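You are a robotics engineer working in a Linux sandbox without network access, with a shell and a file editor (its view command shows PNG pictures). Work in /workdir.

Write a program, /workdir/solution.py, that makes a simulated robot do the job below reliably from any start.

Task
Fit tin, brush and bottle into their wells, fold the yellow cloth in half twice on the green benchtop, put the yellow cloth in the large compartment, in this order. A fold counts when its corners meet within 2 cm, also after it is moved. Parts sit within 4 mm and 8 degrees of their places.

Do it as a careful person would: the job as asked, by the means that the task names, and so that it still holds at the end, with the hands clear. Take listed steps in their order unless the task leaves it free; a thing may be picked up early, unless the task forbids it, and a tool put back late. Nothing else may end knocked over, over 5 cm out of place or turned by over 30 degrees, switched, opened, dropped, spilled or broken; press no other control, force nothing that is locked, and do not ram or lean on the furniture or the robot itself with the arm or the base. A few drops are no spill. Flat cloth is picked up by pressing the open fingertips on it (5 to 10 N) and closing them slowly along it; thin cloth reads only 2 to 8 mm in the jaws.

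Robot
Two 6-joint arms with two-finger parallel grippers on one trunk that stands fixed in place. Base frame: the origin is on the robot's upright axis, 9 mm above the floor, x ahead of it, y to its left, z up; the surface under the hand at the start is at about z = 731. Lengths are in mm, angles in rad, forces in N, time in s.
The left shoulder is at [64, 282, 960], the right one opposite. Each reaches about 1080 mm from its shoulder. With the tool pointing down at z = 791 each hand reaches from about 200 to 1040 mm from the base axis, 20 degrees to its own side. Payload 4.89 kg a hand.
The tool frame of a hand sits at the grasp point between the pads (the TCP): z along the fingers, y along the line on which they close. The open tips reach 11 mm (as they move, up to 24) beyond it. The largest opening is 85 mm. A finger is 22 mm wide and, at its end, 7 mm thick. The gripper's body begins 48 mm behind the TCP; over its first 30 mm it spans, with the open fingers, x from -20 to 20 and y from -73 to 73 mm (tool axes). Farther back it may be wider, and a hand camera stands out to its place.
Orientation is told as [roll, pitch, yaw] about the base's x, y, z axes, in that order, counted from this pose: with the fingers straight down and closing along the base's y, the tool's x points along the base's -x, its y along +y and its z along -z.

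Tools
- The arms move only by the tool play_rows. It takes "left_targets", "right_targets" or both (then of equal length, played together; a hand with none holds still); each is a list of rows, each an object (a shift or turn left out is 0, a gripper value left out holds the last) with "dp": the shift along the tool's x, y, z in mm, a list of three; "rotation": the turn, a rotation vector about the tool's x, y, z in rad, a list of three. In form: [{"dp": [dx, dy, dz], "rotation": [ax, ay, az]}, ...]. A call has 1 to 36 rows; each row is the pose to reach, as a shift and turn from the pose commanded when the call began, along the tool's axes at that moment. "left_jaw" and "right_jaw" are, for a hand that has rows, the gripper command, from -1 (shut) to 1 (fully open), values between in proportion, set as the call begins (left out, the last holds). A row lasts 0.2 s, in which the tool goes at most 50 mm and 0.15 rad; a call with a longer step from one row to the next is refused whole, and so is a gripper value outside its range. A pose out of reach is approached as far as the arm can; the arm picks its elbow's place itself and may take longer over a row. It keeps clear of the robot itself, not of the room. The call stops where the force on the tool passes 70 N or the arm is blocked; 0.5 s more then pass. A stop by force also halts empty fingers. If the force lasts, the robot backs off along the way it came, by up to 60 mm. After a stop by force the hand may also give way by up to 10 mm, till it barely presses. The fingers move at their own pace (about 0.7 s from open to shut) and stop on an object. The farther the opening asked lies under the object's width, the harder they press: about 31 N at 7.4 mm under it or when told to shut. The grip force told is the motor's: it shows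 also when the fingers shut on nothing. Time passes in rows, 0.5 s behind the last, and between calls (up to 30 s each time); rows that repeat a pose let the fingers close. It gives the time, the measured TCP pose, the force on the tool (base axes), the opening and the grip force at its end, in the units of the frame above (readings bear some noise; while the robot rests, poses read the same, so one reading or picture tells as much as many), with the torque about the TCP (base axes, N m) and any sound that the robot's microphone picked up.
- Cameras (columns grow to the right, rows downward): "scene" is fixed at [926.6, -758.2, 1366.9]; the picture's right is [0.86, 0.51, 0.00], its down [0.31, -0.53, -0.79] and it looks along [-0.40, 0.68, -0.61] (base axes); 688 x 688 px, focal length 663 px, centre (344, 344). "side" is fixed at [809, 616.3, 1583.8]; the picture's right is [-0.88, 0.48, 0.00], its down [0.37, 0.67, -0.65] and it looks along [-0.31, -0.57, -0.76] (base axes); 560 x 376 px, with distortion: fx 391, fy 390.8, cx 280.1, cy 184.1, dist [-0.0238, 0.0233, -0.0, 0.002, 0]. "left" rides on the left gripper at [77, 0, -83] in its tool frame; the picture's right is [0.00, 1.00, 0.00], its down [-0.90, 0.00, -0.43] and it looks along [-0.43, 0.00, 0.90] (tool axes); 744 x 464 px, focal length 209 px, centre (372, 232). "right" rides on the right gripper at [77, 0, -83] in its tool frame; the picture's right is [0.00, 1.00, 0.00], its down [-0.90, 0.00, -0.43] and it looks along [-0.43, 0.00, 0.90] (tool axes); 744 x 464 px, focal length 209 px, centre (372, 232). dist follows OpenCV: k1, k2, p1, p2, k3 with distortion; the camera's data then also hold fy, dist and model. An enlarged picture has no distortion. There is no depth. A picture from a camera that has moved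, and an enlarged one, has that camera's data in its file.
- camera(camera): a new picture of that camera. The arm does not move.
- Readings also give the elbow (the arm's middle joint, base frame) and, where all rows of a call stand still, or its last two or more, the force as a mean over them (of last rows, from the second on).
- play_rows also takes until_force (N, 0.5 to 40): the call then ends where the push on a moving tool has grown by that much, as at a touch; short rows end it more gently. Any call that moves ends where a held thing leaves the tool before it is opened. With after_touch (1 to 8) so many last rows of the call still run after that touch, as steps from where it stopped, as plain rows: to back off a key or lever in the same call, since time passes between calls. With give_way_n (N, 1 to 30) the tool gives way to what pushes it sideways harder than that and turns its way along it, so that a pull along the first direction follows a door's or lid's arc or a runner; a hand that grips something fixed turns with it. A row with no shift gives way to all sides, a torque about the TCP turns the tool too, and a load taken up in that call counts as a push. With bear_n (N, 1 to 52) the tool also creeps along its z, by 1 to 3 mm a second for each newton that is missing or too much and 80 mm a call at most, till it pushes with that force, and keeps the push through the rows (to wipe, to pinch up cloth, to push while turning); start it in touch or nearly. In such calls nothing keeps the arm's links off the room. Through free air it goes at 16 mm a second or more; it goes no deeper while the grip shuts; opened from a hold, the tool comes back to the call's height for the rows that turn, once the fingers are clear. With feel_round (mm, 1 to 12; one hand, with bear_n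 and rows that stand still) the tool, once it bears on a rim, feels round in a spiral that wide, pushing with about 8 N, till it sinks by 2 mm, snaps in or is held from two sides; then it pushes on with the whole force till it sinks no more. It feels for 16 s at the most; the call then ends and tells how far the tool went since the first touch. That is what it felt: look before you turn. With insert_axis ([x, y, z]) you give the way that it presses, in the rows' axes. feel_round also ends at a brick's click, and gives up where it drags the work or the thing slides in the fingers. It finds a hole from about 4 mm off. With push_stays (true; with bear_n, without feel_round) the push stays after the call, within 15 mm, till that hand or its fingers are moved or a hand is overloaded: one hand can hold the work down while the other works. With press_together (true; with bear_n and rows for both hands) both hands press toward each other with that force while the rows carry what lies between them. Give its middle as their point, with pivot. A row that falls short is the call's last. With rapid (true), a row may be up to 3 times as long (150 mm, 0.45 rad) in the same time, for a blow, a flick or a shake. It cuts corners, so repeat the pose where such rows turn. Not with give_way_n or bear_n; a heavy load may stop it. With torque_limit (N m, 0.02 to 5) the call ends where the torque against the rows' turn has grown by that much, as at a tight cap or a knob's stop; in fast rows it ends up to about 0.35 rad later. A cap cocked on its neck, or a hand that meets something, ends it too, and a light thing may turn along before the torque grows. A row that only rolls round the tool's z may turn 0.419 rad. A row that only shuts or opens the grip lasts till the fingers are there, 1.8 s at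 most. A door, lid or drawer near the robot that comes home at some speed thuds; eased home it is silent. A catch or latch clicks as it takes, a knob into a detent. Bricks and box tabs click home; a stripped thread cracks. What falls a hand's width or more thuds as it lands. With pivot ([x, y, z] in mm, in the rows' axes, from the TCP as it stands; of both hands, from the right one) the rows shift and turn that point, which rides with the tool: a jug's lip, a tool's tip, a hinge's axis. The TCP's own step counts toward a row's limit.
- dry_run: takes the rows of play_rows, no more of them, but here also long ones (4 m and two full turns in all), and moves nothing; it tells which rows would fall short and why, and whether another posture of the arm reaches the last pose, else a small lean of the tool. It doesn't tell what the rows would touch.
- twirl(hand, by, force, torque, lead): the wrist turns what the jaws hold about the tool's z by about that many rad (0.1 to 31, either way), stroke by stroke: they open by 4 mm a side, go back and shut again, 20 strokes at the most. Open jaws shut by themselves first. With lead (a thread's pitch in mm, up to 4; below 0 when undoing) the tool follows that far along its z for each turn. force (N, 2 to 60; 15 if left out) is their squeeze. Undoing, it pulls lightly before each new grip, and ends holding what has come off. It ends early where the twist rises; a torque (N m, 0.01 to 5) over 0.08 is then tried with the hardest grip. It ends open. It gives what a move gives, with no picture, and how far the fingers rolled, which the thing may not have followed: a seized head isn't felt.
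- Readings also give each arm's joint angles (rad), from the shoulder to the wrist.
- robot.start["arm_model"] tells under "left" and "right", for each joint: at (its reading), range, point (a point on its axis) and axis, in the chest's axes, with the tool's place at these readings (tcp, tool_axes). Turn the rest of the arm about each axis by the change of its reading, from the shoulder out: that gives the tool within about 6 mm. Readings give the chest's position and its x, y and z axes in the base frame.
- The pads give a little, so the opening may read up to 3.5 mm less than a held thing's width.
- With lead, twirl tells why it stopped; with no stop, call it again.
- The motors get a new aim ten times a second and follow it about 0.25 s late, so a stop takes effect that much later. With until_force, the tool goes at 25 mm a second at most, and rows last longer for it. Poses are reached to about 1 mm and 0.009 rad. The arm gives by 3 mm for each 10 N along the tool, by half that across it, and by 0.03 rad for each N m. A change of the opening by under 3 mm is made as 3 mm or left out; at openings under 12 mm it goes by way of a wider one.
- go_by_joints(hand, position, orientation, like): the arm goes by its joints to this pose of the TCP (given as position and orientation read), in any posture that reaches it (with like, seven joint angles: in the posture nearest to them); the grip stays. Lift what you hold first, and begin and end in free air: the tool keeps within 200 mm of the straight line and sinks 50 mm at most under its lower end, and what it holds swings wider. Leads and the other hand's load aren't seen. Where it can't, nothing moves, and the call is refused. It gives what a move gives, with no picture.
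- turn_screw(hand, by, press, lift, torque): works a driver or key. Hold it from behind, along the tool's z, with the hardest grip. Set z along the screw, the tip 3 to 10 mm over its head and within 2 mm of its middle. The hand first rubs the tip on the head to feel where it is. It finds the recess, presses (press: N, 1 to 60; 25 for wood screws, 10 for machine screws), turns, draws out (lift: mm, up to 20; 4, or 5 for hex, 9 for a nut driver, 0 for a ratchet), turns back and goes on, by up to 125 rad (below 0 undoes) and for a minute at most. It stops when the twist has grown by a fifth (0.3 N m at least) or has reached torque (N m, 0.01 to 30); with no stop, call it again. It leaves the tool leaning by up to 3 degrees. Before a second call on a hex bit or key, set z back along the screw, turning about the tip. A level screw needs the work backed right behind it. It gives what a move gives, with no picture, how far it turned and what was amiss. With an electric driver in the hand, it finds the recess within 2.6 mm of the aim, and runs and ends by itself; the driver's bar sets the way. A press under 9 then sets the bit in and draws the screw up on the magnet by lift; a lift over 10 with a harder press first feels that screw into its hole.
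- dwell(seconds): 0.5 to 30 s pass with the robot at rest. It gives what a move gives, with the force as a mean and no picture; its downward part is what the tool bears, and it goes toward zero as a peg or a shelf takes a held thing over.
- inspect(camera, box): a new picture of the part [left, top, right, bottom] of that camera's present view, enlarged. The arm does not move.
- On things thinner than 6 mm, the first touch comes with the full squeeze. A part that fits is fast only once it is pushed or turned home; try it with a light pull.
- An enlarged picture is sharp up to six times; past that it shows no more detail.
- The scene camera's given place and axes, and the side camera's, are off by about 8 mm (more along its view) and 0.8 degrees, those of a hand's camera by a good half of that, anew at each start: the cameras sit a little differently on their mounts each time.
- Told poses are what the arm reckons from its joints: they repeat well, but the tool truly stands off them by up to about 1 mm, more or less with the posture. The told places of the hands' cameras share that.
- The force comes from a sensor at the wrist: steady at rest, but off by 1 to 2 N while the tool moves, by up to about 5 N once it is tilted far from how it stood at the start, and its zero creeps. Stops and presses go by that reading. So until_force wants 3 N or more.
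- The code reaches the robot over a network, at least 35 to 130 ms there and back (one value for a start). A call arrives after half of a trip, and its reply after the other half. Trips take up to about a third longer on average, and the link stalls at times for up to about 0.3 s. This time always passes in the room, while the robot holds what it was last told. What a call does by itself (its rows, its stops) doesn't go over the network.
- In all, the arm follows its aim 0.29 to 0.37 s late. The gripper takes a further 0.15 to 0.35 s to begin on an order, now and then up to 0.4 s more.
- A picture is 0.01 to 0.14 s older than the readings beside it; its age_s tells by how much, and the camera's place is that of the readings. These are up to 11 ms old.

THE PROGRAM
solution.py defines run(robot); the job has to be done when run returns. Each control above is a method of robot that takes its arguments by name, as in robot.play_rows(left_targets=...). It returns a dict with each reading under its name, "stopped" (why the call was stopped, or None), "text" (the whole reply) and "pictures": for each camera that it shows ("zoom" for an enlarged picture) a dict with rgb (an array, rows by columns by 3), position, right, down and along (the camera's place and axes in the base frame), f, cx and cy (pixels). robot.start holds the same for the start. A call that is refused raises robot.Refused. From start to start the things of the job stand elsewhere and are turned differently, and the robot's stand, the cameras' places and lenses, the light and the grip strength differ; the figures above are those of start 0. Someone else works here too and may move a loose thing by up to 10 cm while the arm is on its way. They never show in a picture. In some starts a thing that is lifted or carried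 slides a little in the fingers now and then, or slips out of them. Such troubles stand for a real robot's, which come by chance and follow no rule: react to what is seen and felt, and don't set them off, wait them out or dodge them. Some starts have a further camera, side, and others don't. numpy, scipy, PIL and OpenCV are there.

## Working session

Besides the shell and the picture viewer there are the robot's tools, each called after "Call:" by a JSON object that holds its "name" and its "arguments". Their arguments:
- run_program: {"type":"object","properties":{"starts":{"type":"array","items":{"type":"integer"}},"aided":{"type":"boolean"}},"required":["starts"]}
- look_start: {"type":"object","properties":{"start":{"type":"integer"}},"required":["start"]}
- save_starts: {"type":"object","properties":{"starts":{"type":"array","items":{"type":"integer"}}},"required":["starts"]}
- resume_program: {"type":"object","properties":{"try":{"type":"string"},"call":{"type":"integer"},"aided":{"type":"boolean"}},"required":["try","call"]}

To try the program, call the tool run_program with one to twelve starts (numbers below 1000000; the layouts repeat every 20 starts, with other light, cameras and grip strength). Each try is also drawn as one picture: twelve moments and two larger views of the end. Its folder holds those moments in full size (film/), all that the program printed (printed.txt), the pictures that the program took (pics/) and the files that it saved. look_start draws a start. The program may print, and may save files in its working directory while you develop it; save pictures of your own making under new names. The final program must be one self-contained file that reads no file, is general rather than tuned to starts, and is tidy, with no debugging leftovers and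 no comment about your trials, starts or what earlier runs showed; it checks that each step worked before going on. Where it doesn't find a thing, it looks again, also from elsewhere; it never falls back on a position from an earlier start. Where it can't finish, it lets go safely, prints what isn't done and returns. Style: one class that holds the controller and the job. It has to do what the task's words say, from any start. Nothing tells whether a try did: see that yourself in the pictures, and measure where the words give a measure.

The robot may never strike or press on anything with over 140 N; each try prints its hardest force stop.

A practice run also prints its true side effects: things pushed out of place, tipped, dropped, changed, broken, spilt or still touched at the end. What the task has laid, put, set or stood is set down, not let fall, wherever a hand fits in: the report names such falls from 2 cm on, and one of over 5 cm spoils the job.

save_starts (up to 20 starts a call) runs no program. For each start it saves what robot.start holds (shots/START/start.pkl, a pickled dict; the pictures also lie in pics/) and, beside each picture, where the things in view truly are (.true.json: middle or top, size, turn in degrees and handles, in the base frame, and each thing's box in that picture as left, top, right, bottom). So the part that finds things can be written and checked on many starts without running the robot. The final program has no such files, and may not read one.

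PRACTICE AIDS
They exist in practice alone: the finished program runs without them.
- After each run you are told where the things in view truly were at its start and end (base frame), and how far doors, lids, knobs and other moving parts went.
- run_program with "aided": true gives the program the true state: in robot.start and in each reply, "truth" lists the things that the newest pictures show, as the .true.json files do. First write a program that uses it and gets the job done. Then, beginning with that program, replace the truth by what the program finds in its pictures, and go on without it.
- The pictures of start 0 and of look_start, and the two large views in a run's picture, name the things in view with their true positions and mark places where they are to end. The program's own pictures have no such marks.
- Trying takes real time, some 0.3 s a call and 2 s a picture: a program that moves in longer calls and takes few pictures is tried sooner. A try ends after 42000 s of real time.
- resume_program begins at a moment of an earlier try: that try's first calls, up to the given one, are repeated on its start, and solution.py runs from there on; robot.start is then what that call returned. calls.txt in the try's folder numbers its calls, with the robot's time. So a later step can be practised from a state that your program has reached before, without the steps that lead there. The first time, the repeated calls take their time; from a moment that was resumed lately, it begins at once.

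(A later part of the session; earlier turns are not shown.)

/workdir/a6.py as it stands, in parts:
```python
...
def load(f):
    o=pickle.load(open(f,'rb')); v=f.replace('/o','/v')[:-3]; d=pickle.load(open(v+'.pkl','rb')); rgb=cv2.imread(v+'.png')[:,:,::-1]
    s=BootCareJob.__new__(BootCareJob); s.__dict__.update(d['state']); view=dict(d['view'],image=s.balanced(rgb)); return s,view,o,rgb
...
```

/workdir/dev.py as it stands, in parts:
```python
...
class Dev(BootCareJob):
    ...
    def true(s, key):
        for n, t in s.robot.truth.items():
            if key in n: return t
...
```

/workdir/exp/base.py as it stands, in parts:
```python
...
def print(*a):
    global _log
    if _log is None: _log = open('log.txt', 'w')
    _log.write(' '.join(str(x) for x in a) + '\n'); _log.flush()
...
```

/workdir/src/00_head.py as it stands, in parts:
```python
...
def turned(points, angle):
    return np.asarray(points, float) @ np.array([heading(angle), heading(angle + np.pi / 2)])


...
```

```bash
cd /workdir && cat src/40_parts.py; diff src_old_060/00_head.py src/00_head.py
```

```text
    # ------------------------------------------------------- finding the parts

    def box_outline(self, margin=0.0):
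        return placed(rectangle(np.add(BOX_HALF, margin)) + BOX_MIDDLE, self.box)

    def insert_top(self, margin=0.0):
        return placed(rectangle(np.add(INSERT_HALF, margin)), self.box)

    def well(self, name):
        return vec(*placed((0, PARTS[name]["well"]), self.box), self.box[2] + np.pi / 2)

    def ground(self, xy):
        """The height of the insert, the compartment's floor or the bench, whichever lies at xy."""
        if depth_inside(self.insert_top(3), xy) > 0:
            return INSERT_HEIGHT
        return FLOOR_HEIGHT if depth_inside(self.box_outline(), xy) > 0 else 0.0

    def cloth_patches(self, colours, points, share):
        """The outlines of the large patches on the bench that are at least `share` as yellow as the yellowest."""
        tints = self.tints(colours)
        warm = tints["warm"] & ~tints["red"] & self.region(self.bench, points) & ~self.region(self.insert_top(2), points)
        levels = np.sort(tints["yellowness"][warm & ~tints["dark"]])[::-1]
        count = int(5000 / (points[1, 0, 0] - points[0, 0, 0]) ** 2)
        if len(levels) <= count:
            return []
        yellow = warm & (tints["yellowness"] > share * max(levels[count], 0.42))
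        return self.blobs(ndimage.binary_opening(yellow), points, least=5000)

    def shows_lid(self, colours, points):
        return bool(self.blobs(self.tints(colours)["red"] & self.region(self.bench, points), points, least=500))

    def part_mask(self, name, colours, points):
        """The cells of a part's colour. The tin has a red lid and a pale bottom; the brush's wood is
        warm like cloth and insert, but redder."""
        tints = self.tints(colours)
        if name == "tin":
            return tints["red" if self.shows_lid(colours, points) else "pale"]
        if name == "bottle":
            return tints["blue"]
        wood = tints["warm"] & (tints["redness"] < 0.66) & (norm(points - self.places["tin"][:2]) > 30)
        insert = self.region(self.insert_top(8), points)
        wood &= ~insert | (tints["redness"] > np.percentile(np.append(tints["redness"][wood & insert], 1), 40) + 0.06)
        for patch in self.cloth_patches(colours, points, 0.72):
            wood &= ~ndimage.binary_dilation(self.region(patch, points), iterations=2)
        return wood

    def spot_part(self, name, view, near=None):
        """The rough place of a part in a view, by its colour and shape. It has to stand free and show
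        clearly, unless it is looked for `near` the place where it should be."""
        part, cell = PARTS[name], 2.0
        middle, half, foot, best = (*BENCH_AREA, 0, 0.58) if near is None else (near[:2], 150, self.ground(near), 0.3)
        colours, points = self.plan_view(view, middle, half, self.bench_z + foot + part["outline_z"], cell)
        mask, on_bench = self.part_mask(name, colours, points), self.region(self.bench, points)
        if near is None and name == "brush":
            patches = ndimage.label(self.tints(colours)["warm"] & on_bench)[0]
            mask &= np.bincount(patches.ravel())[patches] * cell ** 2 < 7000
        allowed = ndimage.binary_erosion(on_bench, iterations=10)
        allowed &= ~self.tints(self.plan_view(view, middle, half, self.bench_z + foot, cell)[0])["bench"]
        offsets, found = np.dstack(np.mgrid[-28:29, -28:29]) * cell, None
        for angle in np.arange(0, np.pi, np.pi / 18) if name == "brush" else (0.0,):
            beyond = (abs(turned(offsets, -angle)) - part["half"]).max(axis=-1) if name == "brush" \
                else norm(offsets) - part["half"][0]
            inner, ring = beyond < -1, (beyond > 3) & (beyond < 12)
            score = cv2.filter2D(np.float32(mask), -1, inner / inner.sum() - 0.9 * ring / ring.sum()) * allowed
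            if score.max() > best:
                best, found = score.max(), vec(*points[np.unravel_index(score.argmax(), score.shape)], angle)
        return found

    def search_part(self, name, views=()):
        self.places[name] = self.search("the " + name, lambda view: self.spot_part(name, view), views)

    def take_stock(self):
        """Notes from above where the loose parts and the crumpled cloth lie."""
        self.travel("left", self.vantage("left", vec(450, 130), 450, 0.0), OPEN, rest=1)
        views = [self.look("left")]
        self.heap = self.search("the cloth", self.spot_cloth, views)[::4]
        for name in PARTS:
            self.search_part(name, views)

    def obstacles(self, but):
        """Points [x, y, height] along the rims of everything on the bench but one part."""
        rims = [(resampled(self.box_outline(), 8), INSERT_HEIGHT), (resampled(self.insert_top(), 8), INSERT_HEIGHT),
                (self.heap, HEAP_HEIGHT)]
        for name, part in PARTS.items():
            shape = self.outline((max(part["half"][0], part["width"] / 2), part["width"] / 2))[:, :2]
            if name in self.seated:
                rims.append((placed(shape, self.well(name)), INSERT_HEIGHT - WELL_DEPTH + part["height"]))
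            elif name != but:
                rims.append((placed(shape, self.places[name]), part["height"]))
        return np.vstack([np.column_stack([points, np.full(len(points), height)]) for points, height in rims])

    def finger_room(self, name, xy, yaw):
        """The least gap between the open hand, about to take a part, and the things around it."""
        things = self.obstacles(name)
        over_tips = things[:, 2] - self.ground(xy) - PARTS[name]["tips"]
        hand_half = np.column_stack([np.full(len(things), 14.0),
                                     PARTS[name]["width"] / 2 + np.interp(over_tips, [15, 60], [18, 42])])
        beyond = abs(turned(things[:, :2] - xy, -yaw)) - hand_half
        return beyond.max(axis=1)[over_tips > -3].min(initial=35.0)

    def grasp_yaw(self, hand, name, place):
        if name == "brush":
            return self.easy_yaw(hand, place, place[2])
        straight = self.arm_bearing(hand, place)
        return straight + max(np.arange(-1.5, 1.6, 0.15),
                              key=lambda twist: self.finger_room(name, place[:2], straight + twist) - 3 * abs(twist))

    def look_at_part(self, hand, name, place):
        return self.look(hand, rectangle((65, 65)) + place[:2], self.bench_z + self.ground(place) + PARTS[name]["outline_z"])

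    def locate(self, name):
        """Brings the camera of a hand that can take a part straight over it. Gives that hand."""
        for attempt in range(9):
            rough = self.places[name]
            hand = "right" if self.spare_reach("right", pose(rough, self.bench_z + 135)) > 25 else self.handier(rough)
            self.travel(hand, self.vantage(hand, rough[:2], 215 + self.ground(rough), self.grasp_yaw(hand, name, rough), 5),
                        OPEN, rest=2)
            self.places[name] = self.spot_part(name, self.look(hand), rough)
            if self.places[name] is not None and norm((self.places[name] - rough)[:2]) < 12:
                return hand
            if self.places[name] is None or attempt % 3 == 2:
                self.search_part(name)
        raise RuntimeError(f"the {name} could not be located")

    def fit_part(self, name, view, rough, foot):
        """The exact place of a part that stands upright at the height `foot`, or None if it does not."""
        part, image = PARTS[name], view["image"]
        shade = image[..., 2] - image[..., 0] if name == "bottle" else image[..., 0] - image[..., 1]
        expected = self.bench_z + foot + part["outline_z"]
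        place, z, _, share = self.fit_outline(view, shade, self.outline(part["half"]), rough, expected, (8, 4, 2))
        return place if share > 0.82 and abs(z - expected) < 5 else None

    def lying_place(self, name, view, rough):
        """For a part that has fallen over, where to grip it and the direction of its foot; else None."""
        colours, points = self.plan_view(view, rough[:2], 60, self.bench_z + self.ground(rough) + 22, 1.0)
        if name == "tin":
            return None if self.shows_lid(colours, points) else vec(*rough[:2], self.grasp_yaw(view["hand"], name, rough))
        patches = self.blobs(self.part_mask(name, colours, points), points, least=120)
        if name == "bottle" and len(patches) > 1:
            label, cap = (extent(patch)[0] for patch in patches[:2])
            return vec(*(label + 0.25 * (cap - label)), bearing(label - cap))
        if name == "brush" and self.ground(rough) == 0:
            across = heading(rough[2] + np.pi / 2)
            along, aside = np.moveaxis(turned(points - rough[:2], -rough[2]), -1, 0)
            brown = self.tints(colours)["warm"] & (colours.max(axis=-1) < 0.7)
            bristles = aside[brown & (abs(along) < 25) & (abs(aside) < 28)]
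            if len(bristles) > 350:
                return vec(*rough[:2], bearing(np.copysign(1, bristles.mean()) * across))
        return None

    # ------------------------------------------------------- fitting the parts

    def holds(self, hand):
        return self.asked[hand] == 0 and self.opening(hand) > 15

    def holds_squarely(self, hand, name):
        return self.holds(hand) and abs(self.opening(hand) + 1 - PARTS[name]["width"]) < 3.5

    def take(self, hand, name, view, grasp, shape):
        """Grips a part at the place `grasp`, unless a last look shows that it no longer lies as it did in
        `view`. Tells whether it is held."""
        ground, width = self.bench_z + self.ground(grasp), shape["width"]
        opening = min(width + 16, OPEN)
        over = pose(grasp, ground + shape["height"] + 14 + tip_length(opening), grasp[2])
        self.move({hand: [at_height(over, self.where(hand)[2]), at_height(over, over[2] + 20)]}, jaws={hand: opening})
        self.settle(hand, over)
        was, now = (self.plan_view(seen, grasp[:2], 45, ground + shape["outline_z"], 1.0) for seen in (view, self.look(hand)))
        if self.tints(now[0])["bench"][self.part_mask(name, *was)].mean() > 0.3:
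            return False
        if not self.touch_down(hand, ground + shape["tips"] + tip_length(width), force=6):
            self.grip({hand: 0}, rows=6)
        if not self.holds(hand) and shape["height"] < 40:
            self.nudge(hand, name, grasp)
        return self.holds(hand)

    def nudge(self, hand, name, place):
        """Presses on a low part that could not be gripped and draws it away from what is in the fingers' way."""
        things = self.obstacles(name)[:, :2]
        way = max(map(heading, np.arange(0, 2 * np.pi, 0.4)), key=lambda d: norm(things - place[:2] - 8 * d).min())
        self.rise(hand, 100, step=20)
        self.grip({hand: 0})
        self.touch_down(hand, self.bench_z + 40)
        self.move({hand: self.where(hand) + pose(35 * way, 0)}, step=5, bear_n=4)
        self.rise(hand, 130)

    def let_go(self, hand):
        self.grip({hand: min(self.opening(hand) + 11, OPEN)})
        self.move({hand: drawn_back(self.where(hand), 60)}, step=20)

    def clear_height(self, name, start, end):
        """How high a carried part's foot has to be on the way from start to end."""
        things = self.obstacles(name)
        share = np.clip((things[:, :2] - start) @ (end - start) / max(norm(end - start) ** 2, 1), 0, 1)
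        distance = norm(things[:, :2] - start - share[:, None] * (end - start))
        below = np.interp(distance, [60, 61, 110, 111], [0, 45, 70, 500])
        return max((things[:, 2] - below).max(), 0) + CARRYING_HEIGHT

    def lowest_way(self, hand, name, goal):
        """The poses that carry a part to over `goal` as near the bench as the things on it allow."""
        start = self.where(hand)
        routes = [[start, goal]]
        for share in (0.0, 0.3, 0.6, 0.85, 1.0):
            for aside in (-180, -110, 110, 180):
                via = start + (goal - start) * share
                via[:2] += aside * turned(unit((goal - start)[:2]), np.pi / 2)
                if depth_inside(self.bench, via) > 70 and self.spare_reach(hand, via) > 30:
                    routes.append([start, via, goal])

        def lifted(route):
            stops = np.vstack([route[0]] + [np.linspace(a, b, int(norm((b - a)[:2]) / 30) + 2)[1:]
                                            for a, b in zip(route, route[1:])])
            legs = [self.clear_height(name, a[:2], b[:2]) for a, b in zip(stops, stops[1:])]
            stops[:, 2] = goal[2] + np.maximum(legs[:1] + legs, legs + legs[-1:])
            return stops

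        return min(map(lifted, routes), key=lambda way: np.sum((way[:, 2] - goal[2] + 10) ** 2))

    def carry(self, hand, name, goal):
        """Carries a part to over `goal`, a pose at which its foot would stand on the bench. Before it is
        raised over anything, the hand feels whether it has slid down. Tells whether it got there."""
        way = self.lowest_way(hand, name, goal)
        low = way[:, 2] < goal[2] + CARRYING_HEIGHT + 1
        for i, leg in enumerate(np.split(way, np.flatnonzero(low[:-1] & ~low[1:]) + 1)):
            if i and self.touch_down(hand, goal[2] + 5):
                return False
            if not (self.move({hand: leg}, step=30, until_force=8) and self.holds(hand)):
                return False
        return True

    def bare_spot(self, name, near, hands, room):
        """The spot nearest to `near` that these hands reach and that has `room` around it."""
        things = self.obstacles(name)[:, :2]

        def merit(xy):
            reach = min(self.spare_reach(hand, pose(xy, self.bench_z + 135)) for hand in hands)
            free = min(norm(things - xy).min(), depth_inside(self.bench, xy), -depth_inside(self.box_outline(), xy))
            return min(reach, free, room) - 0.02 * norm(xy - near[:2])

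        return max((vec(x, y) for x in range(360, 900, 25) for y in range(-600, 400, 25)), key=merit)

    def set_aside(self, hand, name, standing):
        """Sets a held part on a bare spot that the right hand reaches. At the height `standing` of the
        hand, its foot is about level with the bench."""
        here = self.where(hand)
        spot = self.bare_spot(name, here, {hand, "right"}, 110)
        yaw = self.easy_yaw(hand, spot, self.arm_bearing("right", spot)) if name == "brush" else here[3]
        self.carry(hand, name, pose(spot, standing, yaw))
        if self.holds(hand):
            self.touch_down(hand, standing - 25)

    def stand_up(self, hand, name, view, lying):
        """Takes a fallen part to a bare spot and turns it upright there."""
        shape, straight = FALLEN[name], self.arm_bearing(hand, lying)
        grasp = vec(*lying[:2], straight + np.clip(wrap(lying[2] - straight), -2.9, 2.9))
        if not self.take(hand, name, view, grasp, shape):
            return
        spot, to_pads = self.bare_spot(name, lying, [hand], 160), tip_length(shape["width"]) - 9

        def leaning(height, lean):
            return drawn_back(pose(spot, self.bench_z + height, yaw, lean * heading(yaw)), to_pads)

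        for yaw in self.arm_bearing(hand, spot) + SIDE[hand] * vec(2.2, 2.7, -2.8, -2.4, 1.7):
            turn = [leaning(40, 0.5), leaning(52, 0.5 - np.pi / 2)]
            down = leaning(12, 0.45 - np.pi / 2)
            if self.can_move({hand: [leaning(60, 0)] + turn + [down, drawn_back(down, 70), leaning(130, 0)]}):
                break
        arrived = self.carry(hand, name, leaning(15, 0))
        for _ in range(shape["turns"] if arrived else 0):
            self.touch_down(hand, self.bench_z + 15)
            height = drawn_back(self.where(hand), -to_pads)[2] - self.bench_z
            self.grip({hand: min(shape["width"] + 8, OPEN)})
            self.move({hand: leaning(height + 2, 0.5)}, until_force=15)
            self.grip({hand: 0})
            self.move({hand: turn}, until_force=15)
        if self.holds(hand):
            self.touch_down(hand, self.bench_z + 15)
        self.places[name] = vec(*self.fingertips(hand)[:2], yaw)
        self.let_go(hand)

    def lower_into_well(self, name, standing):
        """Brings the part in the right hand to its well and lowers it in; failing that, sets it down again."""
        well = self.well(name)
        goal = pose(well, standing, self.easy_yaw("right", well, well[2]))
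        on_rim = standing + INSERT_HEIGHT
        if self.carry("right", name, goal):
            self.settle("right", at_height(goal, on_rim + 12))
            self.touch_down("right", on_rim - WELL_DEPTH - 4, step=2.5)
            if self.where("right")[2] > on_rim - 3 and self.holds_squarely("right", name):
                self.grip({"right": 0}, bear_n=8, feel_round=4)
            if self.where("right")[2] > on_rim - 3 and self.holds_squarely("right", name):
                self.set_aside("right", name, self.where("right")[2] - INSERT_HEIGHT + 5)
        elif self.holds("right"):
            self.touch_down("right", standing - 4)

    def sits_in_well(self, name):
        well, foot = self.well(name), INSERT_HEIGHT - WELL_DEPTH
        yaw = self.easy_yaw("right", well, well[2])
        self.travel("right", self.vantage("right", well[:2], 215 + foot, yaw), OPEN, rest=2)
        place = self.fit_part(name, self.look_at_part("right", name, well), well, foot)
        return place is not None and norm((place - well)[:2]) < 2.5

    def fit_into_well(self, name):
        part = PARTS[name]
        for _ in range(12):
            self.measure_box()
            if norm((self.places[name] - self.well(name))[:2]) < 25 and self.sits_in_well(name):
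                self.seated.append(name)
                return
            hand = self.locate(name)
            rough = self.places[name]
            view, foot = self.look_at_part(hand, name, rough), self.ground(rough)
            exact = self.fit_part(name, view, rough, foot)
            lying = self.lying_place(name, view, rough) if exact is None or name == "tin" else None
            place, askew = rough if exact is None else exact, exact is None and foot > 0
            if lying is not None:
                self.stand_up(hand, name, view, lying)
            elif self.take(hand, name, view, vec(*place[:2], self.grasp_yaw(hand, name, place)),
                           dict(part, tips=5.0) if askew else part):
                standing = self.where(hand)[2] - foot
                if hand == "right" and not askew and self.holds_squarely(hand, name):
                    self.lower_into_well(name, standing)
                else:
                    self.set_aside(hand, name, standing + askew * WELL_DEPTH)
                self.places[name] = self.where(hand)[[0, 1, 3]]
                self.let_go(hand)
        raise RuntimeError(f"the {name} would not go into its well")
52,63c52,54
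< # The cloth's corners are counted near right, far right, far left, near left. Pairs hold a value for
< # each of the two carried corners. insets: how far along its hem it is pinched; tilts: the pinch's
< # tilt; thinnest: the least opening at which all its layers are held; splays: leans that may keep
< # the hands apart; stretch: how far each hand draws the hem taut; beyond, low: the fingertips' last
< # place; widest: the folded cloth's width beyond which a layer must overhang another.
< FOLDS = (dict(carried=[2, 1], targets=[3, 0], open_corners=[3, 0], insets=(14.0, 14.0), tilts=(0.03, 0.03),
<               thinnest=(1.0, 1.0), splays=(0.0,), stretch=3.0, beyond=1.0, low=11.0, widest=159.5),
<          dict(carried=[1, 0], targets=[2, 3], open_corners=[3], insets=(25.0, 15.0), tilts=(0.03, 0.06),
<               thinnest=(1.0, 2.55), splays=(0.3, 0.4, 0.5, 0.6), stretch=1.5, beyond=2.0, low=16.0, widest=165.0))
< 
< # The fingertips' way around the crease, ahead and up, in lengths of the flap.
< FOLDING_ARC = ((-0.94, 0.2), (-0.4, 0.74), (0.0, 0.98), (0.45, 0.8), (0.8, 0.41), (0.93, 0.21), (1.0, 0.0))
---
> FOLDS = (dict(offset=0.0, insets=(14.0, 14.0), yaws=(-np.pi / 2, -np.pi / 2), splays=(0.0, 0.0), stretch=2.0, gap=44, force=7, thinnest=(1.0, 1.0), turns=(1.1, 0.9, 0.7), lying=-0.65, open_corners=[2, 3]),
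>          dict(offset=0.0, insets=(14.0, 14.0), yaws=(-np.pi / 2, np.pi / 2), splays=(0.3, 0.05), stretch=1.0, gap=44, force=18, thinnest=(3.8, 2.0), turns=(1.0, 0.7, 0.4), lying=0.7, open_corners=[2]))
> LAYING_WAY = ((170, 160, 0.5), (50, 100, 0.8), (-48, 36, 1.0), (-62, 15, 1.0))
```

```bash
cd /workdir && python3 - <<'E'
import json,glob
t=json.load(open(glob.glob('shots/0/pics/*scene*.true.json')[0]))
print(json.dumps(t)[:3500])
E
nproc; free -g
```

```text
{"time_s": 0.0, "things": [{"name": "red balm tin", "centre": [557.0, 405.0, 743.0], "size": [56.0, 56.0, 25.0], "yaw": 30.0, "tilt": 0, "foot_top_z": [731.0, 756.0], "box": [473, 222, 502, 246]}, {"name": "boot brush", "centre": [581.0, 296.0, 745.0], "size": [80.0, 34.0, 28.0], "yaw": 75.0, "tilt": 0, "foot_top_z": [731.0, 759.0], "box": [459, 244, 498, 276]}, {"name": "small oil bottle", "centre": [532.0, 163.0, 764.0], "size": [30.0, 30.0, 66.0], "yaw": -27.0, "tilt": 0, "foot_top_z": [731.0, 797.0], "box": [415, 257, 434, 297]}, {"name": "yellow cloth", "centre": [764.0, 230.0, 752.0], "corners": [[889.0, 146.0, 731.0], [713.0, 371.0, 736.0], [713.0, 371.0, 736.0], [798.0, 90.0, 740.0]], "top_z": 799.0, "own_corners": [[713.0, 371.0, 736.0], [737.0, 219.0, 731.0], [889.0, 146.0, 731.0], [675.0, 188.0, 731.0]], "lies_open": 0.28, "box": [506, 255, 632, 363]}, {"name": "green benchtop", "top": [816.0, -4.0, 731.0], "size": [1220.0, 690.0], "yaw": -86.0}, {"name": "large compartment", "top": [644.0, -351.0, 735.0], "size": [204.0, 204.0], "yaw": -86.0}, {"name": "black care box", "centre": [684.0, -348.0, 746.0], "size": [212.0, 292.0, 30.0], "yaw": -86.0, "tilt": 0, "foot_top_z": [731.0, 761.0], "box": [191, 422, 508, 675]}]}
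2
               total        used        free      shared  buff/cache   available
Mem:               3           0           3           0           0           3
Swap:              0           0           0
```

```bash
cd /workdir && diff src_old_060/50_spread.py src/50_spread.py; sed -n 30,100p src_old_060/60_fold.py; ls exp | tr '\n' ' '; ls runs | tail -30 | tr '\n' ' '
```

```text
91c91,93
<         return {hand: self.way_to(hand, drawn_back(q, 100)) + [drawn_back(q, 35)] for hand, q in grips.items()}
---
>         near = all(norm((self.where(hand) - q)[:3]) < 60 for hand, q in grips.items())
>         return {hand: ([] if near else self.way_to(hand, drawn_back(q, 100))) + [drawn_back(q, 35)]
>                 for hand, q in grips.items()}
100,102c102,103
<     def pinch(self, grips, gap, inward=None, force=7):
<         """Presses the open fingertips on the cloth and shuts them. With `inward`, they first push it that
<         way by as much as the shutting draws it back. Gives the hands that hold it."""
---
>     def pinch(self, grips, gap, force=7):
>         """Presses the open fingertips on the cloth and shuts them. Gives the hands that hold it."""
104,107c105,109
<         if inward is not None:
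<             self.move({hand: self.where(hand) + pose(inward * gap / 2, 0) for hand in grips}, step=5, rest=1, bear_n=force)
<         if not self.grip(dict.fromkeys(grips, 0), rows=7, bear_n=force):
<             self.grip(dict.fromkeys(grips, 0), bear_n=force)
---
>         if force > 7:
>             self.grip(dict.fromkeys(grips, 20), bear_n=force)
>             self.grip(dict.fromkeys(grips, 20), rows=6, bear_n=5)
>         if not self.grip(dict.fromkeys(grips, 0), rows=7, bear_n=min(force, 7)):
>             self.grip(dict.fromkeys(grips, 0), bear_n=min(force, 7))
112a115,118
>     def way_off(self, q):
>         clear = drawn_back(q, 50)
>         return [clear, at_height(clear, max(clear[2], self.bench_z + 130))]
> 
114,115c120
<         clear = {hand: drawn_back(self.where(hand), 50) for hand in hands}
<         self.move({hand: [q, at_height(q, max(q[2], self.bench_z + 130))] for hand, q in clear.items()}, step=17)
---
>         self.move({hand: self.way_off(self.where(hand)) for hand in hands}, step=17)
128a134,141
>     def give_up_hold(self):
>         """Lets go after a two-handed hold has failed. Cloth that still hangs from a hand is trailed over the stage."""
>         holding = [hand for hand in HANDS if self.has_cloth(hand) and self.fingertips(hand)[2] > 50][:1]
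>         self.release([hand for hand in HANDS if hand not in holding])
>         for hand in holding:
>             self.withdraw(OTHER[hand])
>             self.trail(hand, placed((0, -SIDE[hand] * 160), self.stage), placed((0, SIDE[hand] * 200), self.stage), 380)
> 
173,180c186,187
<         if len(self.pinch(grips, 44)) < 2:
<             self.release(HANDS)
<         elif not self.lay_out():
<             holding = [hand for hand in HANDS if self.has_cloth(hand)][:1]
<             self.release([hand for hand in HANDS if hand not in holding])
<             for hand in holding:
<                 self.withdraw(OTHER[hand])
<                 self.trail(hand, placed((0, -SIDE[hand] * 160), self.stage), placed((0, SIDE[hand] * 200), self.stage), 380)
---
>         if len(self.pinch(grips, 44)) < 2 or not self.lay_out():
>             self.give_up_hold()
207,209c214,216
<     def cloth_corners(self, outline):
<         """The corners (near right, far right, far left, near left) of the quadrilateral whose sides fit
<         the outline, and how far the outline strays from it at the most."""
---
>     def cloth_corners(self, outline, turn=0.0):
>         """The corners (near right, far right, far left, near left, on a stage turned by `turn`) of the
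>         quadrilateral whose sides fit the outline, and how far the outline strays from it at the most."""
211c218
<         corners = corners[np.argsort(wrap(bearing((corners - corners.mean(axis=0)).T) - self.stage[2]))]
---
>         corners = corners[np.argsort(wrap(bearing((corners - corners.mean(axis=0)).T) - self.stage[2] - turn))]
        return None

    def pinch_hem(self, grips, way, thinnest):
        """Pinches the hem in both hands, and again where layers were missed. Tells whether both hold it."""
        missing = list(grips)
        for deeper in (0, 5, 10):
            if deeper:
                self.grip(dict.fromkeys(missing, PINCH_GAP), bear_n=7)
            self.pinch({hand: grips[hand] + pose(deeper * way, 0) for hand in missing}, PINCH_GAP, way)
            missing = [hand for hand, least in zip(grips, thinnest) if not self.has_cloth(hand, least)]
            if not missing:
                break
        return all(map(self.has_cloth, grips))

    def corner_shift(self, hand, corner, way, outward):
        """How far the cloth's corner, whose hems face along `way` and `outward`, lies from where it was."""
        view = self.look(hand, rectangle((75, 75)) + corner, self.bench_z)
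        colours, points = self.plan_view(view, corner, 75, self.bench_z + 5, 1.0)
        tints = self.tints(colours)
        cloth = ndimage.binary_opening(tints["warm"] & (tints["yellowness"] > 0.3), iterations=2)
        axes = np.array([way, outward])
        cells, shift = (points[cloth] - corner) @ axes.T, np.zeros(2)
        cells = cells[cells.max(axis=1) < 35]
        for axis in (0, 1, 0, 1):
            lanes = np.round(cells[:, 1 - axis] - shift[1 - axis])
            shift[axis] = np.median([cells[lanes == lane, axis].max(initial=-99) for lane in range(-36, -12)])
        return shift @ axes if abs(shift).max() < 32 else np.zeros(2)

    def fold_over(self, fold, corners):
        """Lays two corners of the cloth, one in each hand, on the other two. Tells whether both got
        there; if not, it lays them back."""
        carried, targets = corners[fold["carried"]], corners[fold["targets"]]
        way = unit((targets - carried).sum(axis=0))
        self.withdraw(*HANDS)
        paths = self.plan_fold(fold, carried, targets)
        if paths is None:
            return False
        held = self.pinch_hem({hand: path[0] for hand, path in paths.items()}, way, fold["thinnest"])
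        for first, last, step in ((1, 2, 6), (2, -2, 15), (-2, None, 15)):
            if held and last is None:
                for hand, target, side in zip(list(paths), targets, (-1, 1)):
                    shift = self.corner_shift(hand, target, way, turned(way, side * np.pi / 2))
                    paths[hand] = [q + pose(shift, 0) for q in paths[hand]]
            held = (held and self.move({hand: path[first:last] for hand, path in paths.items()}, step, rest=2)
                    and all(map(self.has_cloth, HANDS)))
        if not held:
            self.move({hand: path[1] for hand, path in paths.items()}, step=15)
            self.release(HANDS)
            return False
        strokes = [(self.fingertips(hand)[:2] - 18 * way, way)
                   for hand, target in zip(paths, fold["targets"]) if target in fold["open_corners"]]
        self.grip(dict.fromkeys(HANDS, 20))
        self.move({hand: path[-1] + pose((PINCH_DEPTH + 4) * way, -4) for hand, path in paths.items()}, step=5)
        self.draw_off(HANDS)
        self.iron(dict(zip(HANDS, strokes)))
        return True

    def layer_edges(self, view, outline):
        """Points along the edges of layers that show within the cloth's outline: thin straight lines
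        that stand out from its weave."""
        cell = 0.5
        colours, points = self.plan_view(view, *area_around(outline, 5), self.bench_z + 3, cell)
        depth = ndimage.distance_transform_edt(self.region(outline, points)) * cell
        shade, inside = np.log(colours[..., 0] + colours[..., 1]), np.float32(depth > 2)
        smooth = cv2.GaussianBlur(shade * inside, (0, 0), 3) / (cv2.GaussianBlur(inside, (0, 0), 3) + 1e-6)
        offsets, lines = np.dstack(np.mgrid[-20:21, -20:21]) * cell, np.zeros(depth.shape, bool)
        for angle in np.arange(0, np.pi, np.pi / 18):
            across, along = np.moveaxis(turned(offsets, angle), -1, 0)
            bell = np.exp(-(across / 0.8) ** 2 / 2 - (along / 4.0) ** 2 / 2)
            strength = np.hypot(*(cv2.filter2D(inside * (shade - smooth), -1, np.float32(bell * wave(1.6 * across)))
                                  for wave in (np.cos, np.sin)))
_.py b1.py b2.py base.py c1.py c2.py c3.py c4.py c5.py c6.py cl.py e1.py e2.py e3.py f2.py f3.py i1.py k1.py m0.py m1.py m2.py m3.py m4.py m5.py m6.py n0.py n1.py n2.py n3.py old_fold.txt p1.py p2.py q0.py q1.py r1.py s1.py s2.py v0.py z0.py z1.py z2.py 065_start5 065_start6 065_start7 065_start8 065_start9 066_start0 067_start0 068_start0 069_start0 070_start0 071_start0 072_start0 073_start0 074_start0 075_start0 076_start0 077_start0 078_start0 079_start0 079_start1 079_start10 079_start13 079_start2 079_start3 079_start4 079_start5 079_start6 079_start7 079_start8 079_start9 
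```

```bash
cd /workdir && python3 a12.py 079 | cut -c1-200 | head -50; cat runs/078_start0/log.txt | cut -c1-200 | tail -30
```

```text
0 S4 F1 -3,0,14 5,-9,5 z0,0 v111 <18 0.3> [4.3,3.6] w[4.3,3.6] v130 | F2 31/31 z0 26,10,2 26,10,3 26,18,6 v148 v160 | B 18/19 z4 10,-8,9 12,-14,9 9,-14,12 v172
0 S4 F1 3,-3,2 1,-7,13 z3,9 v268 <18 0.12> [2.9,3.6] [7.6] w[4.3,3.6] v294 | F2 11/13 z2 5,-4,2 4,-2,12 1,6,9 v312 v324 | B 10/13 z9 6,-6,9 4,-10,17 0,-5,16 v340
1 S4 F1 1,-4,2 0,-4,5 z1,3 v159 <18 0.12> [3.7,3.7] w[3.7,3.1] v178 | F2 12/12 z2 11,-1,2 12,-2,6 10,4,6 v196 v208 | B 18/18 z9 12,-7,8 14,-12,11 12,-14,12 v220
1 S4 F1 5,-5,3 0,-4,7 z1,5 v313 <12 0.3> [2.8,3.7] [10.5] w[9.9,3.7] | F2 101/102 v339
10 (S16)
10 S5 F1 -2,5,14 -8,12,23 z1,9 v358 <12 0.3> [4.7,3.9] w[4.7,3.9] v377 | F2 25/27 z1 8,-6,9 11,-6,12 -10,-18,18 v395 v407 | B 36/40 z5 5,-7,12 10,-11,16 -14,-34,23 v421
13 S5 F1 2,10,6 -1,6,6 z2,6 v120 <18 0.12> [3.1,2.3] [2.7] [2.7] [3.5] w[3.5,2.3] | F2 54/54 v160
13 S5 F1 -1,-11,14 1,-4,2 z1,1 v268 <12 0.3> [7.0,3.5] w[4.3,3.1] v287 | F2 32/33 z1 26,14,3 29,14,5 27,19,6 v305 v318 | B 17/17 z5 12,-7,8 15,-9,9 12,-8,10 v334
2 S4 F1 -7,-2,13 -2,2,5 z1,1 v109 <12 0.3> [6.1,6.4] w[6.1,3.5] v128 | F2 29/29 z1 23,7,2 28,9,1 22,10,8 v144 v156 | B 22/22 z5 11,-9,8 18,-14,6 10,-17,12 v164
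2 S6 F1 -4,10,13 41,8,1 z2,1 v300 <18 0.3> [2.9,3.5] [2.6] [2.6] [2.9] LOST
3 S7 F1 -1,5,11 3,2,1 z1,1 v166 <18 0.3> [6.0,2.8] w[3.6,2.8] v185 | F2 10/11 z1 9,3,7 11,-1,6 2,1,6 v203 v215 | B 14/15 z5 9,-4,12 12,-8,11 -2,-8,12 v229
3 S8 F1 0,-8,12 1,-1,5 z1,1 v409 <18 0.12> [2.8,3.6] [2.8] [2.8] [3.2] LOST
4 S6 F1 2,4,10 2,9,3 z0,0 v153 <18 0.12> [2.5,2.5] [8.8] w[2.8,2.5] | F2 189/189 v179
4 S5 F1 -14,8,8 2,2,12 z9,12 v299 <12 0.3> [3.2,4.5] [3.2] [2.8] [2.5] LOST
5 S5 F1 5,-2,7 12,-12,12 z2,1 v141 <12 0.3> [4.1,2.4] w[3.6,2.4] v161 | F2 35/35 z7 19,-9,1 8,-35,4 17,-9,13 v177 v190 | B 44/44 z10 13,-17,10 4,-44,8 9,-22,19 v202
5 S4 F1 -2,3,8 4,1,12 z6,4 v302 <18 0.3> [4.8,3.1] w[4.3,3.1] v322 | F2 17/18 z2 12,-6,1 17,-5,5 11,-2,10 v338 v351 | B 17/18 z8 11,-10,5 15,-10,10 9,-7,16 v363
6 S4  None LOST
6 S7  None LOST
6 S11  None LOST
7 S9 F1 2,-11,22 3,-1,7 z1,6 v215 <18 0.12> [2.9,3.6] [6.8] w[4.0,3.6] v242 | F2 49/49 v258 v271 | B 19/21 z5 13,-13,7 12,-16,12 3,-12,11 v285
7 S15 F1 2,5,3 0,9,24 z1,10 v584 <12 0.3> [2.9,3.6] [10.4] w[10.4,3.6] | F2 86/89 v611
8 S4 F1 -4,-7,16 -2,0,5 z1,1 v119 <12 0.3> [4.8,4.3] w[2.9,4.3] | F2 95/95 v138
8 S4 F1 -9,-10,17 14,-18,1 z1,1 v231 <18 0.3> [7.7,4.1] w[4.8,4.1] v250 | F2 29/29 z1 26,14,3 11,1,4 22,19,7 v268 v280 | B 21/21 z5 9,-6,11 -8,-20,8 2,-4,13 v298
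9 S6 F1 0,-4,11 -4,-4,14 z3,11 v157 <18 0.3> [4.5,3.9] w[2.8,3.9] v176 | F2 82/83 v194 v207 | B 90/91 v221
9 S5 F1 -1,8,2 1,10,14 z1,1 v318 <18 0.12> [2.5,3.9] [11.2] w[11.2,3.9] | F2 101/102 v344
VARIANT V 16
MARK once0 call 1
WIDTHS [2.0, 6.8]
REL pinch (0 0 0) (-6 -3 9) (191 -210 5) (192 -228 0) xy 299 3d 299 base [-246.  114.]
WIDTHS [2.3]
REL pinch (0 0 0) (-6 -2 9) (165 -227 23) (165 -226 4) xy 282 3d 282 base [-246.  114.]
WIDTHS [1.6]
REL pinch (0 0 0) (-6 -3 9) (169 -215 1) (173 -240 8) xy 297 3d 297 base [-246.  114.]
   STOP 46 stopped in row 6 (left hand): the held thing left the tool; the commanded pose is now the measured one
  iron
REL fold2 (0 0 0) (-5 2 9) (-8 7 7) (-101 -120 8) xy 157 3d 157 base [-260.  117.]
SEE [53 991s] (-270 113 7) (-265 114 9) (-260 117 0) (-192 -24 8) open 0.27 quad [159. 160. 164. 161.] stray 9 [2. 3. 2. 9.]
REL patted (0 0 0) (-3 3 8) (-10 9 3) (-103 -120 8) xy 159 3d 159 base [-261.  119.]
SEE [71 1031s] (-274 113 3) (-265 117 8) (-261 119 0) (-192 -24 8) open 0.27 quad [158. 161. 165. 160.] stray 8 [2. 3. 2. 8.]
MARK twice0 call 72
WIDTHS [3.6]
REL pinch (0 0 0) (-5 2 8) (-9 7 7) (-101 -123 29) xy 159 3d 161 base [-259.  110.]
REL down (0 0 4) (-8 0 14) (-16 3 13) (-113 -106 34) xy 154 3d 157 base [-292. -271.]
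W [2.0, 3.6]
REL stowed (0 0 4) (-8 1 13) (-16 3 12) (-114 -107 29) xy 156 3d 158 base [-292. -271.]
SEE [83 1065s] (-293 -287 12) (-291 -279 13) (-292 -271 4) (-169 -368 29) open 0.25 quad [151. 146. 167. 175.] stray 12 [12. -6.  2.  7.]
REL patted (0 0 4) (-8 1 13) (-17 4 9) (-113 -108 29) xy 156 3d 158 base [-291. -271.]
SEE [95 1086s] (-292 -288 9) (-290 -279 13) (-291 -271 4) (-168 -368 29) open 0.25 quad [150. 147. 167. 175.] stray 12 [12. -6.  2.  7.]
END 1086.5 real 933.2054765224457 cpu 2.231370521
```

```bash
cd /workdir && cat > geo.py <<'E'
import json,glob,numpy as np,pickle
exec(open('src/00_head.py').read().split('class BootCareJob')[0])
G={}
for s in list(range(20))+list(range(1000,1020)):
    th={}
    for f in glob.glob(f'shots/{s}/pics/*.true.json'):
        for t in json.load(open(f))['things']: th[t['name']]=t
    t=th['green benchtop']; a=np.radians(t['yaw']+90)
    c=turned(t['top'][:2],-a); b=turned(th['black care box']['centre'][:2],-a)
    G[s]=(round(a,3),round(c[0]-345),round(c[1]),t['top'][2],round(b[0]-146-(c[0]-345)),round(b[1]+106),round(np.radians(th['black care box']['yaw']+90)-a,2))
    if s<20 or G[s][:2]!=G[s-1000][:2]: print(s,'angle %.2f edge %d umid %d z %d | box near wall %d from edge, left wall u %d, turn %.2f'%G[s])
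pickle.dump(G,open('geo.pk','wb'))
E
python3 geo.py; python3 -c "
import pickle;d=pickle.load(open('/workdir/shots/0/start.pkl','rb'));print(d['arm_model'])"
```

```text
0 angle 0.07 edge 469 umid -61 z 731 | box near wall 43 from edge, left wall u -289, turn 0.00
1 angle 0.10 edge 481 umid -137 z 738 | box near wall 41 from edge, left wall u -364, turn 0.00
2 angle -0.23 edge 455 umid -97 z 739 | box near wall 45 from edge, left wall u -327, turn 0.00
3 angle 0.09 edge 336 umid -65 z 750 | box near wall 46 from edge, left wall u -295, turn 0.00
4 angle 0.12 edge 476 umid -3 z 735 | box near wall 45 from edge, left wall u -233, turn 0.00
5 angle 0.21 edge 438 umid -16 z 732 | box near wall 46 from edge, left wall u -247, turn 0.00
6 angle 0.23 edge 507 umid 14 z 731 | box near wall 44 from edge, left wall u -216, turn 0.00
7 angle 0.16 edge 321 umid -51 z 732 | box near wall 44 from edge, left wall u -280, turn 0.00
8 angle -0.21 edge 413 umid -11 z 736 | box near wall 44 from edge, left wall u -239, turn 0.00
9 angle -0.10 edge 395 umid -83 z 737 | box near wall 47 from edge, left wall u -313, turn 0.00
10 angle -0.04 edge 398 umid -46 z 744 | box near wall 46 from edge, left wall u -276, turn 0.00
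11 angle 0.09 edge 465 umid -6 z 736 | box near wall 42 from edge, left wall u -233, turn 0.00
12 angle -0.10 edge 366 umid -106 z 742 | box near wall 43 from edge, left wall u -334, turn 0.00
13 angle -0.24 edge 499 umid -55 z 730 | box near wall 42 from edge, left wall u -283, turn 0.00
14 angle -0.17 edge 433 umid -106 z 750 | box near wall 43 from edge, left wall u -335, turn 0.00
15 angle -0.16 edge 402 umid -69 z 733 | box near wall 41 from edge, left wall u -297, turn 0.00
16 angle 0.17 edge 419 umid -42 z 742 | box near wall 42 from edge, left wall u -271, turn 0.00
17 angle 0.10 edge 381 umid -4 z 731 | box near wall 44 from edge, left wall u -234, turn 0.00
18 angle -0.12 edge 375 umid -87 z 746 | box near wall 46 from edge, left wall u -316, turn 0.00
19 angle 0.14 edge 371 umid -39 z 734 | box near wall 47 from edge, left wall u -269, turn 0.00
{'left': {'at': [-0.02723, -0.03211, 0.0, 1.78704, 1.75563, 1.57062, -0.02635], 'range': [[-2.96706, 2.96706], [-1.65806, 1.95477], [0.0, 0.0], [0.03491, 2.86234], [-1.15192, 4.76475], [-2.96706, 2.96706], [-3.05433, 3.05433]], 'point': [[60.0, 420.0, 0.0], [63.8, 282.1, 0.0], [63.8, 282.1, 0.0], [46.6, 412.6, 424.8], [431.8, 423.1, 353.0], [435.3, 296.2, 353.0], [535.3, 298.9, 253.1]], 'axis': [[0.0, 0.0, -1.0], [-0.0272, 0.9996, 0.0], [0.0, 0.0, 0.0], [-0.0272, 0.9996, 0.0], [0.0272, -0.9996, 0.0], [0.9996, 0.0272, 0.0006], [-0.0006, 0.0001, 1.0]], 'slides': [False, False, False, False, False, False, False], 'tcp': [535.4, 298.9, 111.0], 'tool_axes': [[-1.0, -0.0009, -0.0006], [-0.0009, 1.0, -0.0001], [0.0006, -0.0001, -1.0]]}, 'right': {'at': [0.27681, 0.15551, 0.0, 1.72631, 1.88373, 1.57062, 0.27594], 'range': [[-2.96706, 2.96706], [-1.65806, 1.95477], [0.0, 0.0], [0.03491, 2.86234], [-1.15192, 4.76475], [-2.96706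, 2.96706], [-3.05433, 3.05433]], 'point': [[60.0, -420.0, 0.0], [22.3, -287.3, 0.0], [22.3, -287.3, 0.0], [121.4, -395.3, 419.9], [480.4, -293.3, 299.9], [445.7, -171.1, 299.9], [542.0, -143.7, 200.1]], 'axis': [[0.0, 0.0, 1.0], [-0.2733, 0.9619, 0.0], [0.0, 0.0, 0.0], [-0.2733, 0.9619, 0.0], [0.2733, -0.9619, 0.0], [-0.9619, -0.2733, -0.0019], [0.0018, 0.0007, -1.0]], 'slides': [False, False, False, False, False, False, False], 'tcp': [542.3, -143.6, 58.1], 'tool_axes': [[-1.0, -0.0008, -0.0018], [-0.0008, 1.0, 0.0007], [0.0018, 0.0007, -1.0]]}}Traceback (most recent call last):
  File "/workdir/geo.py", line 9, in <module>
    c=turned(t['top'][:2],-a); b=turned(th['black care box']['centre'][:2],-a)
                                        ~~^^^^^^^^^^^^^^^^^^
KeyError: 'black care box'
```

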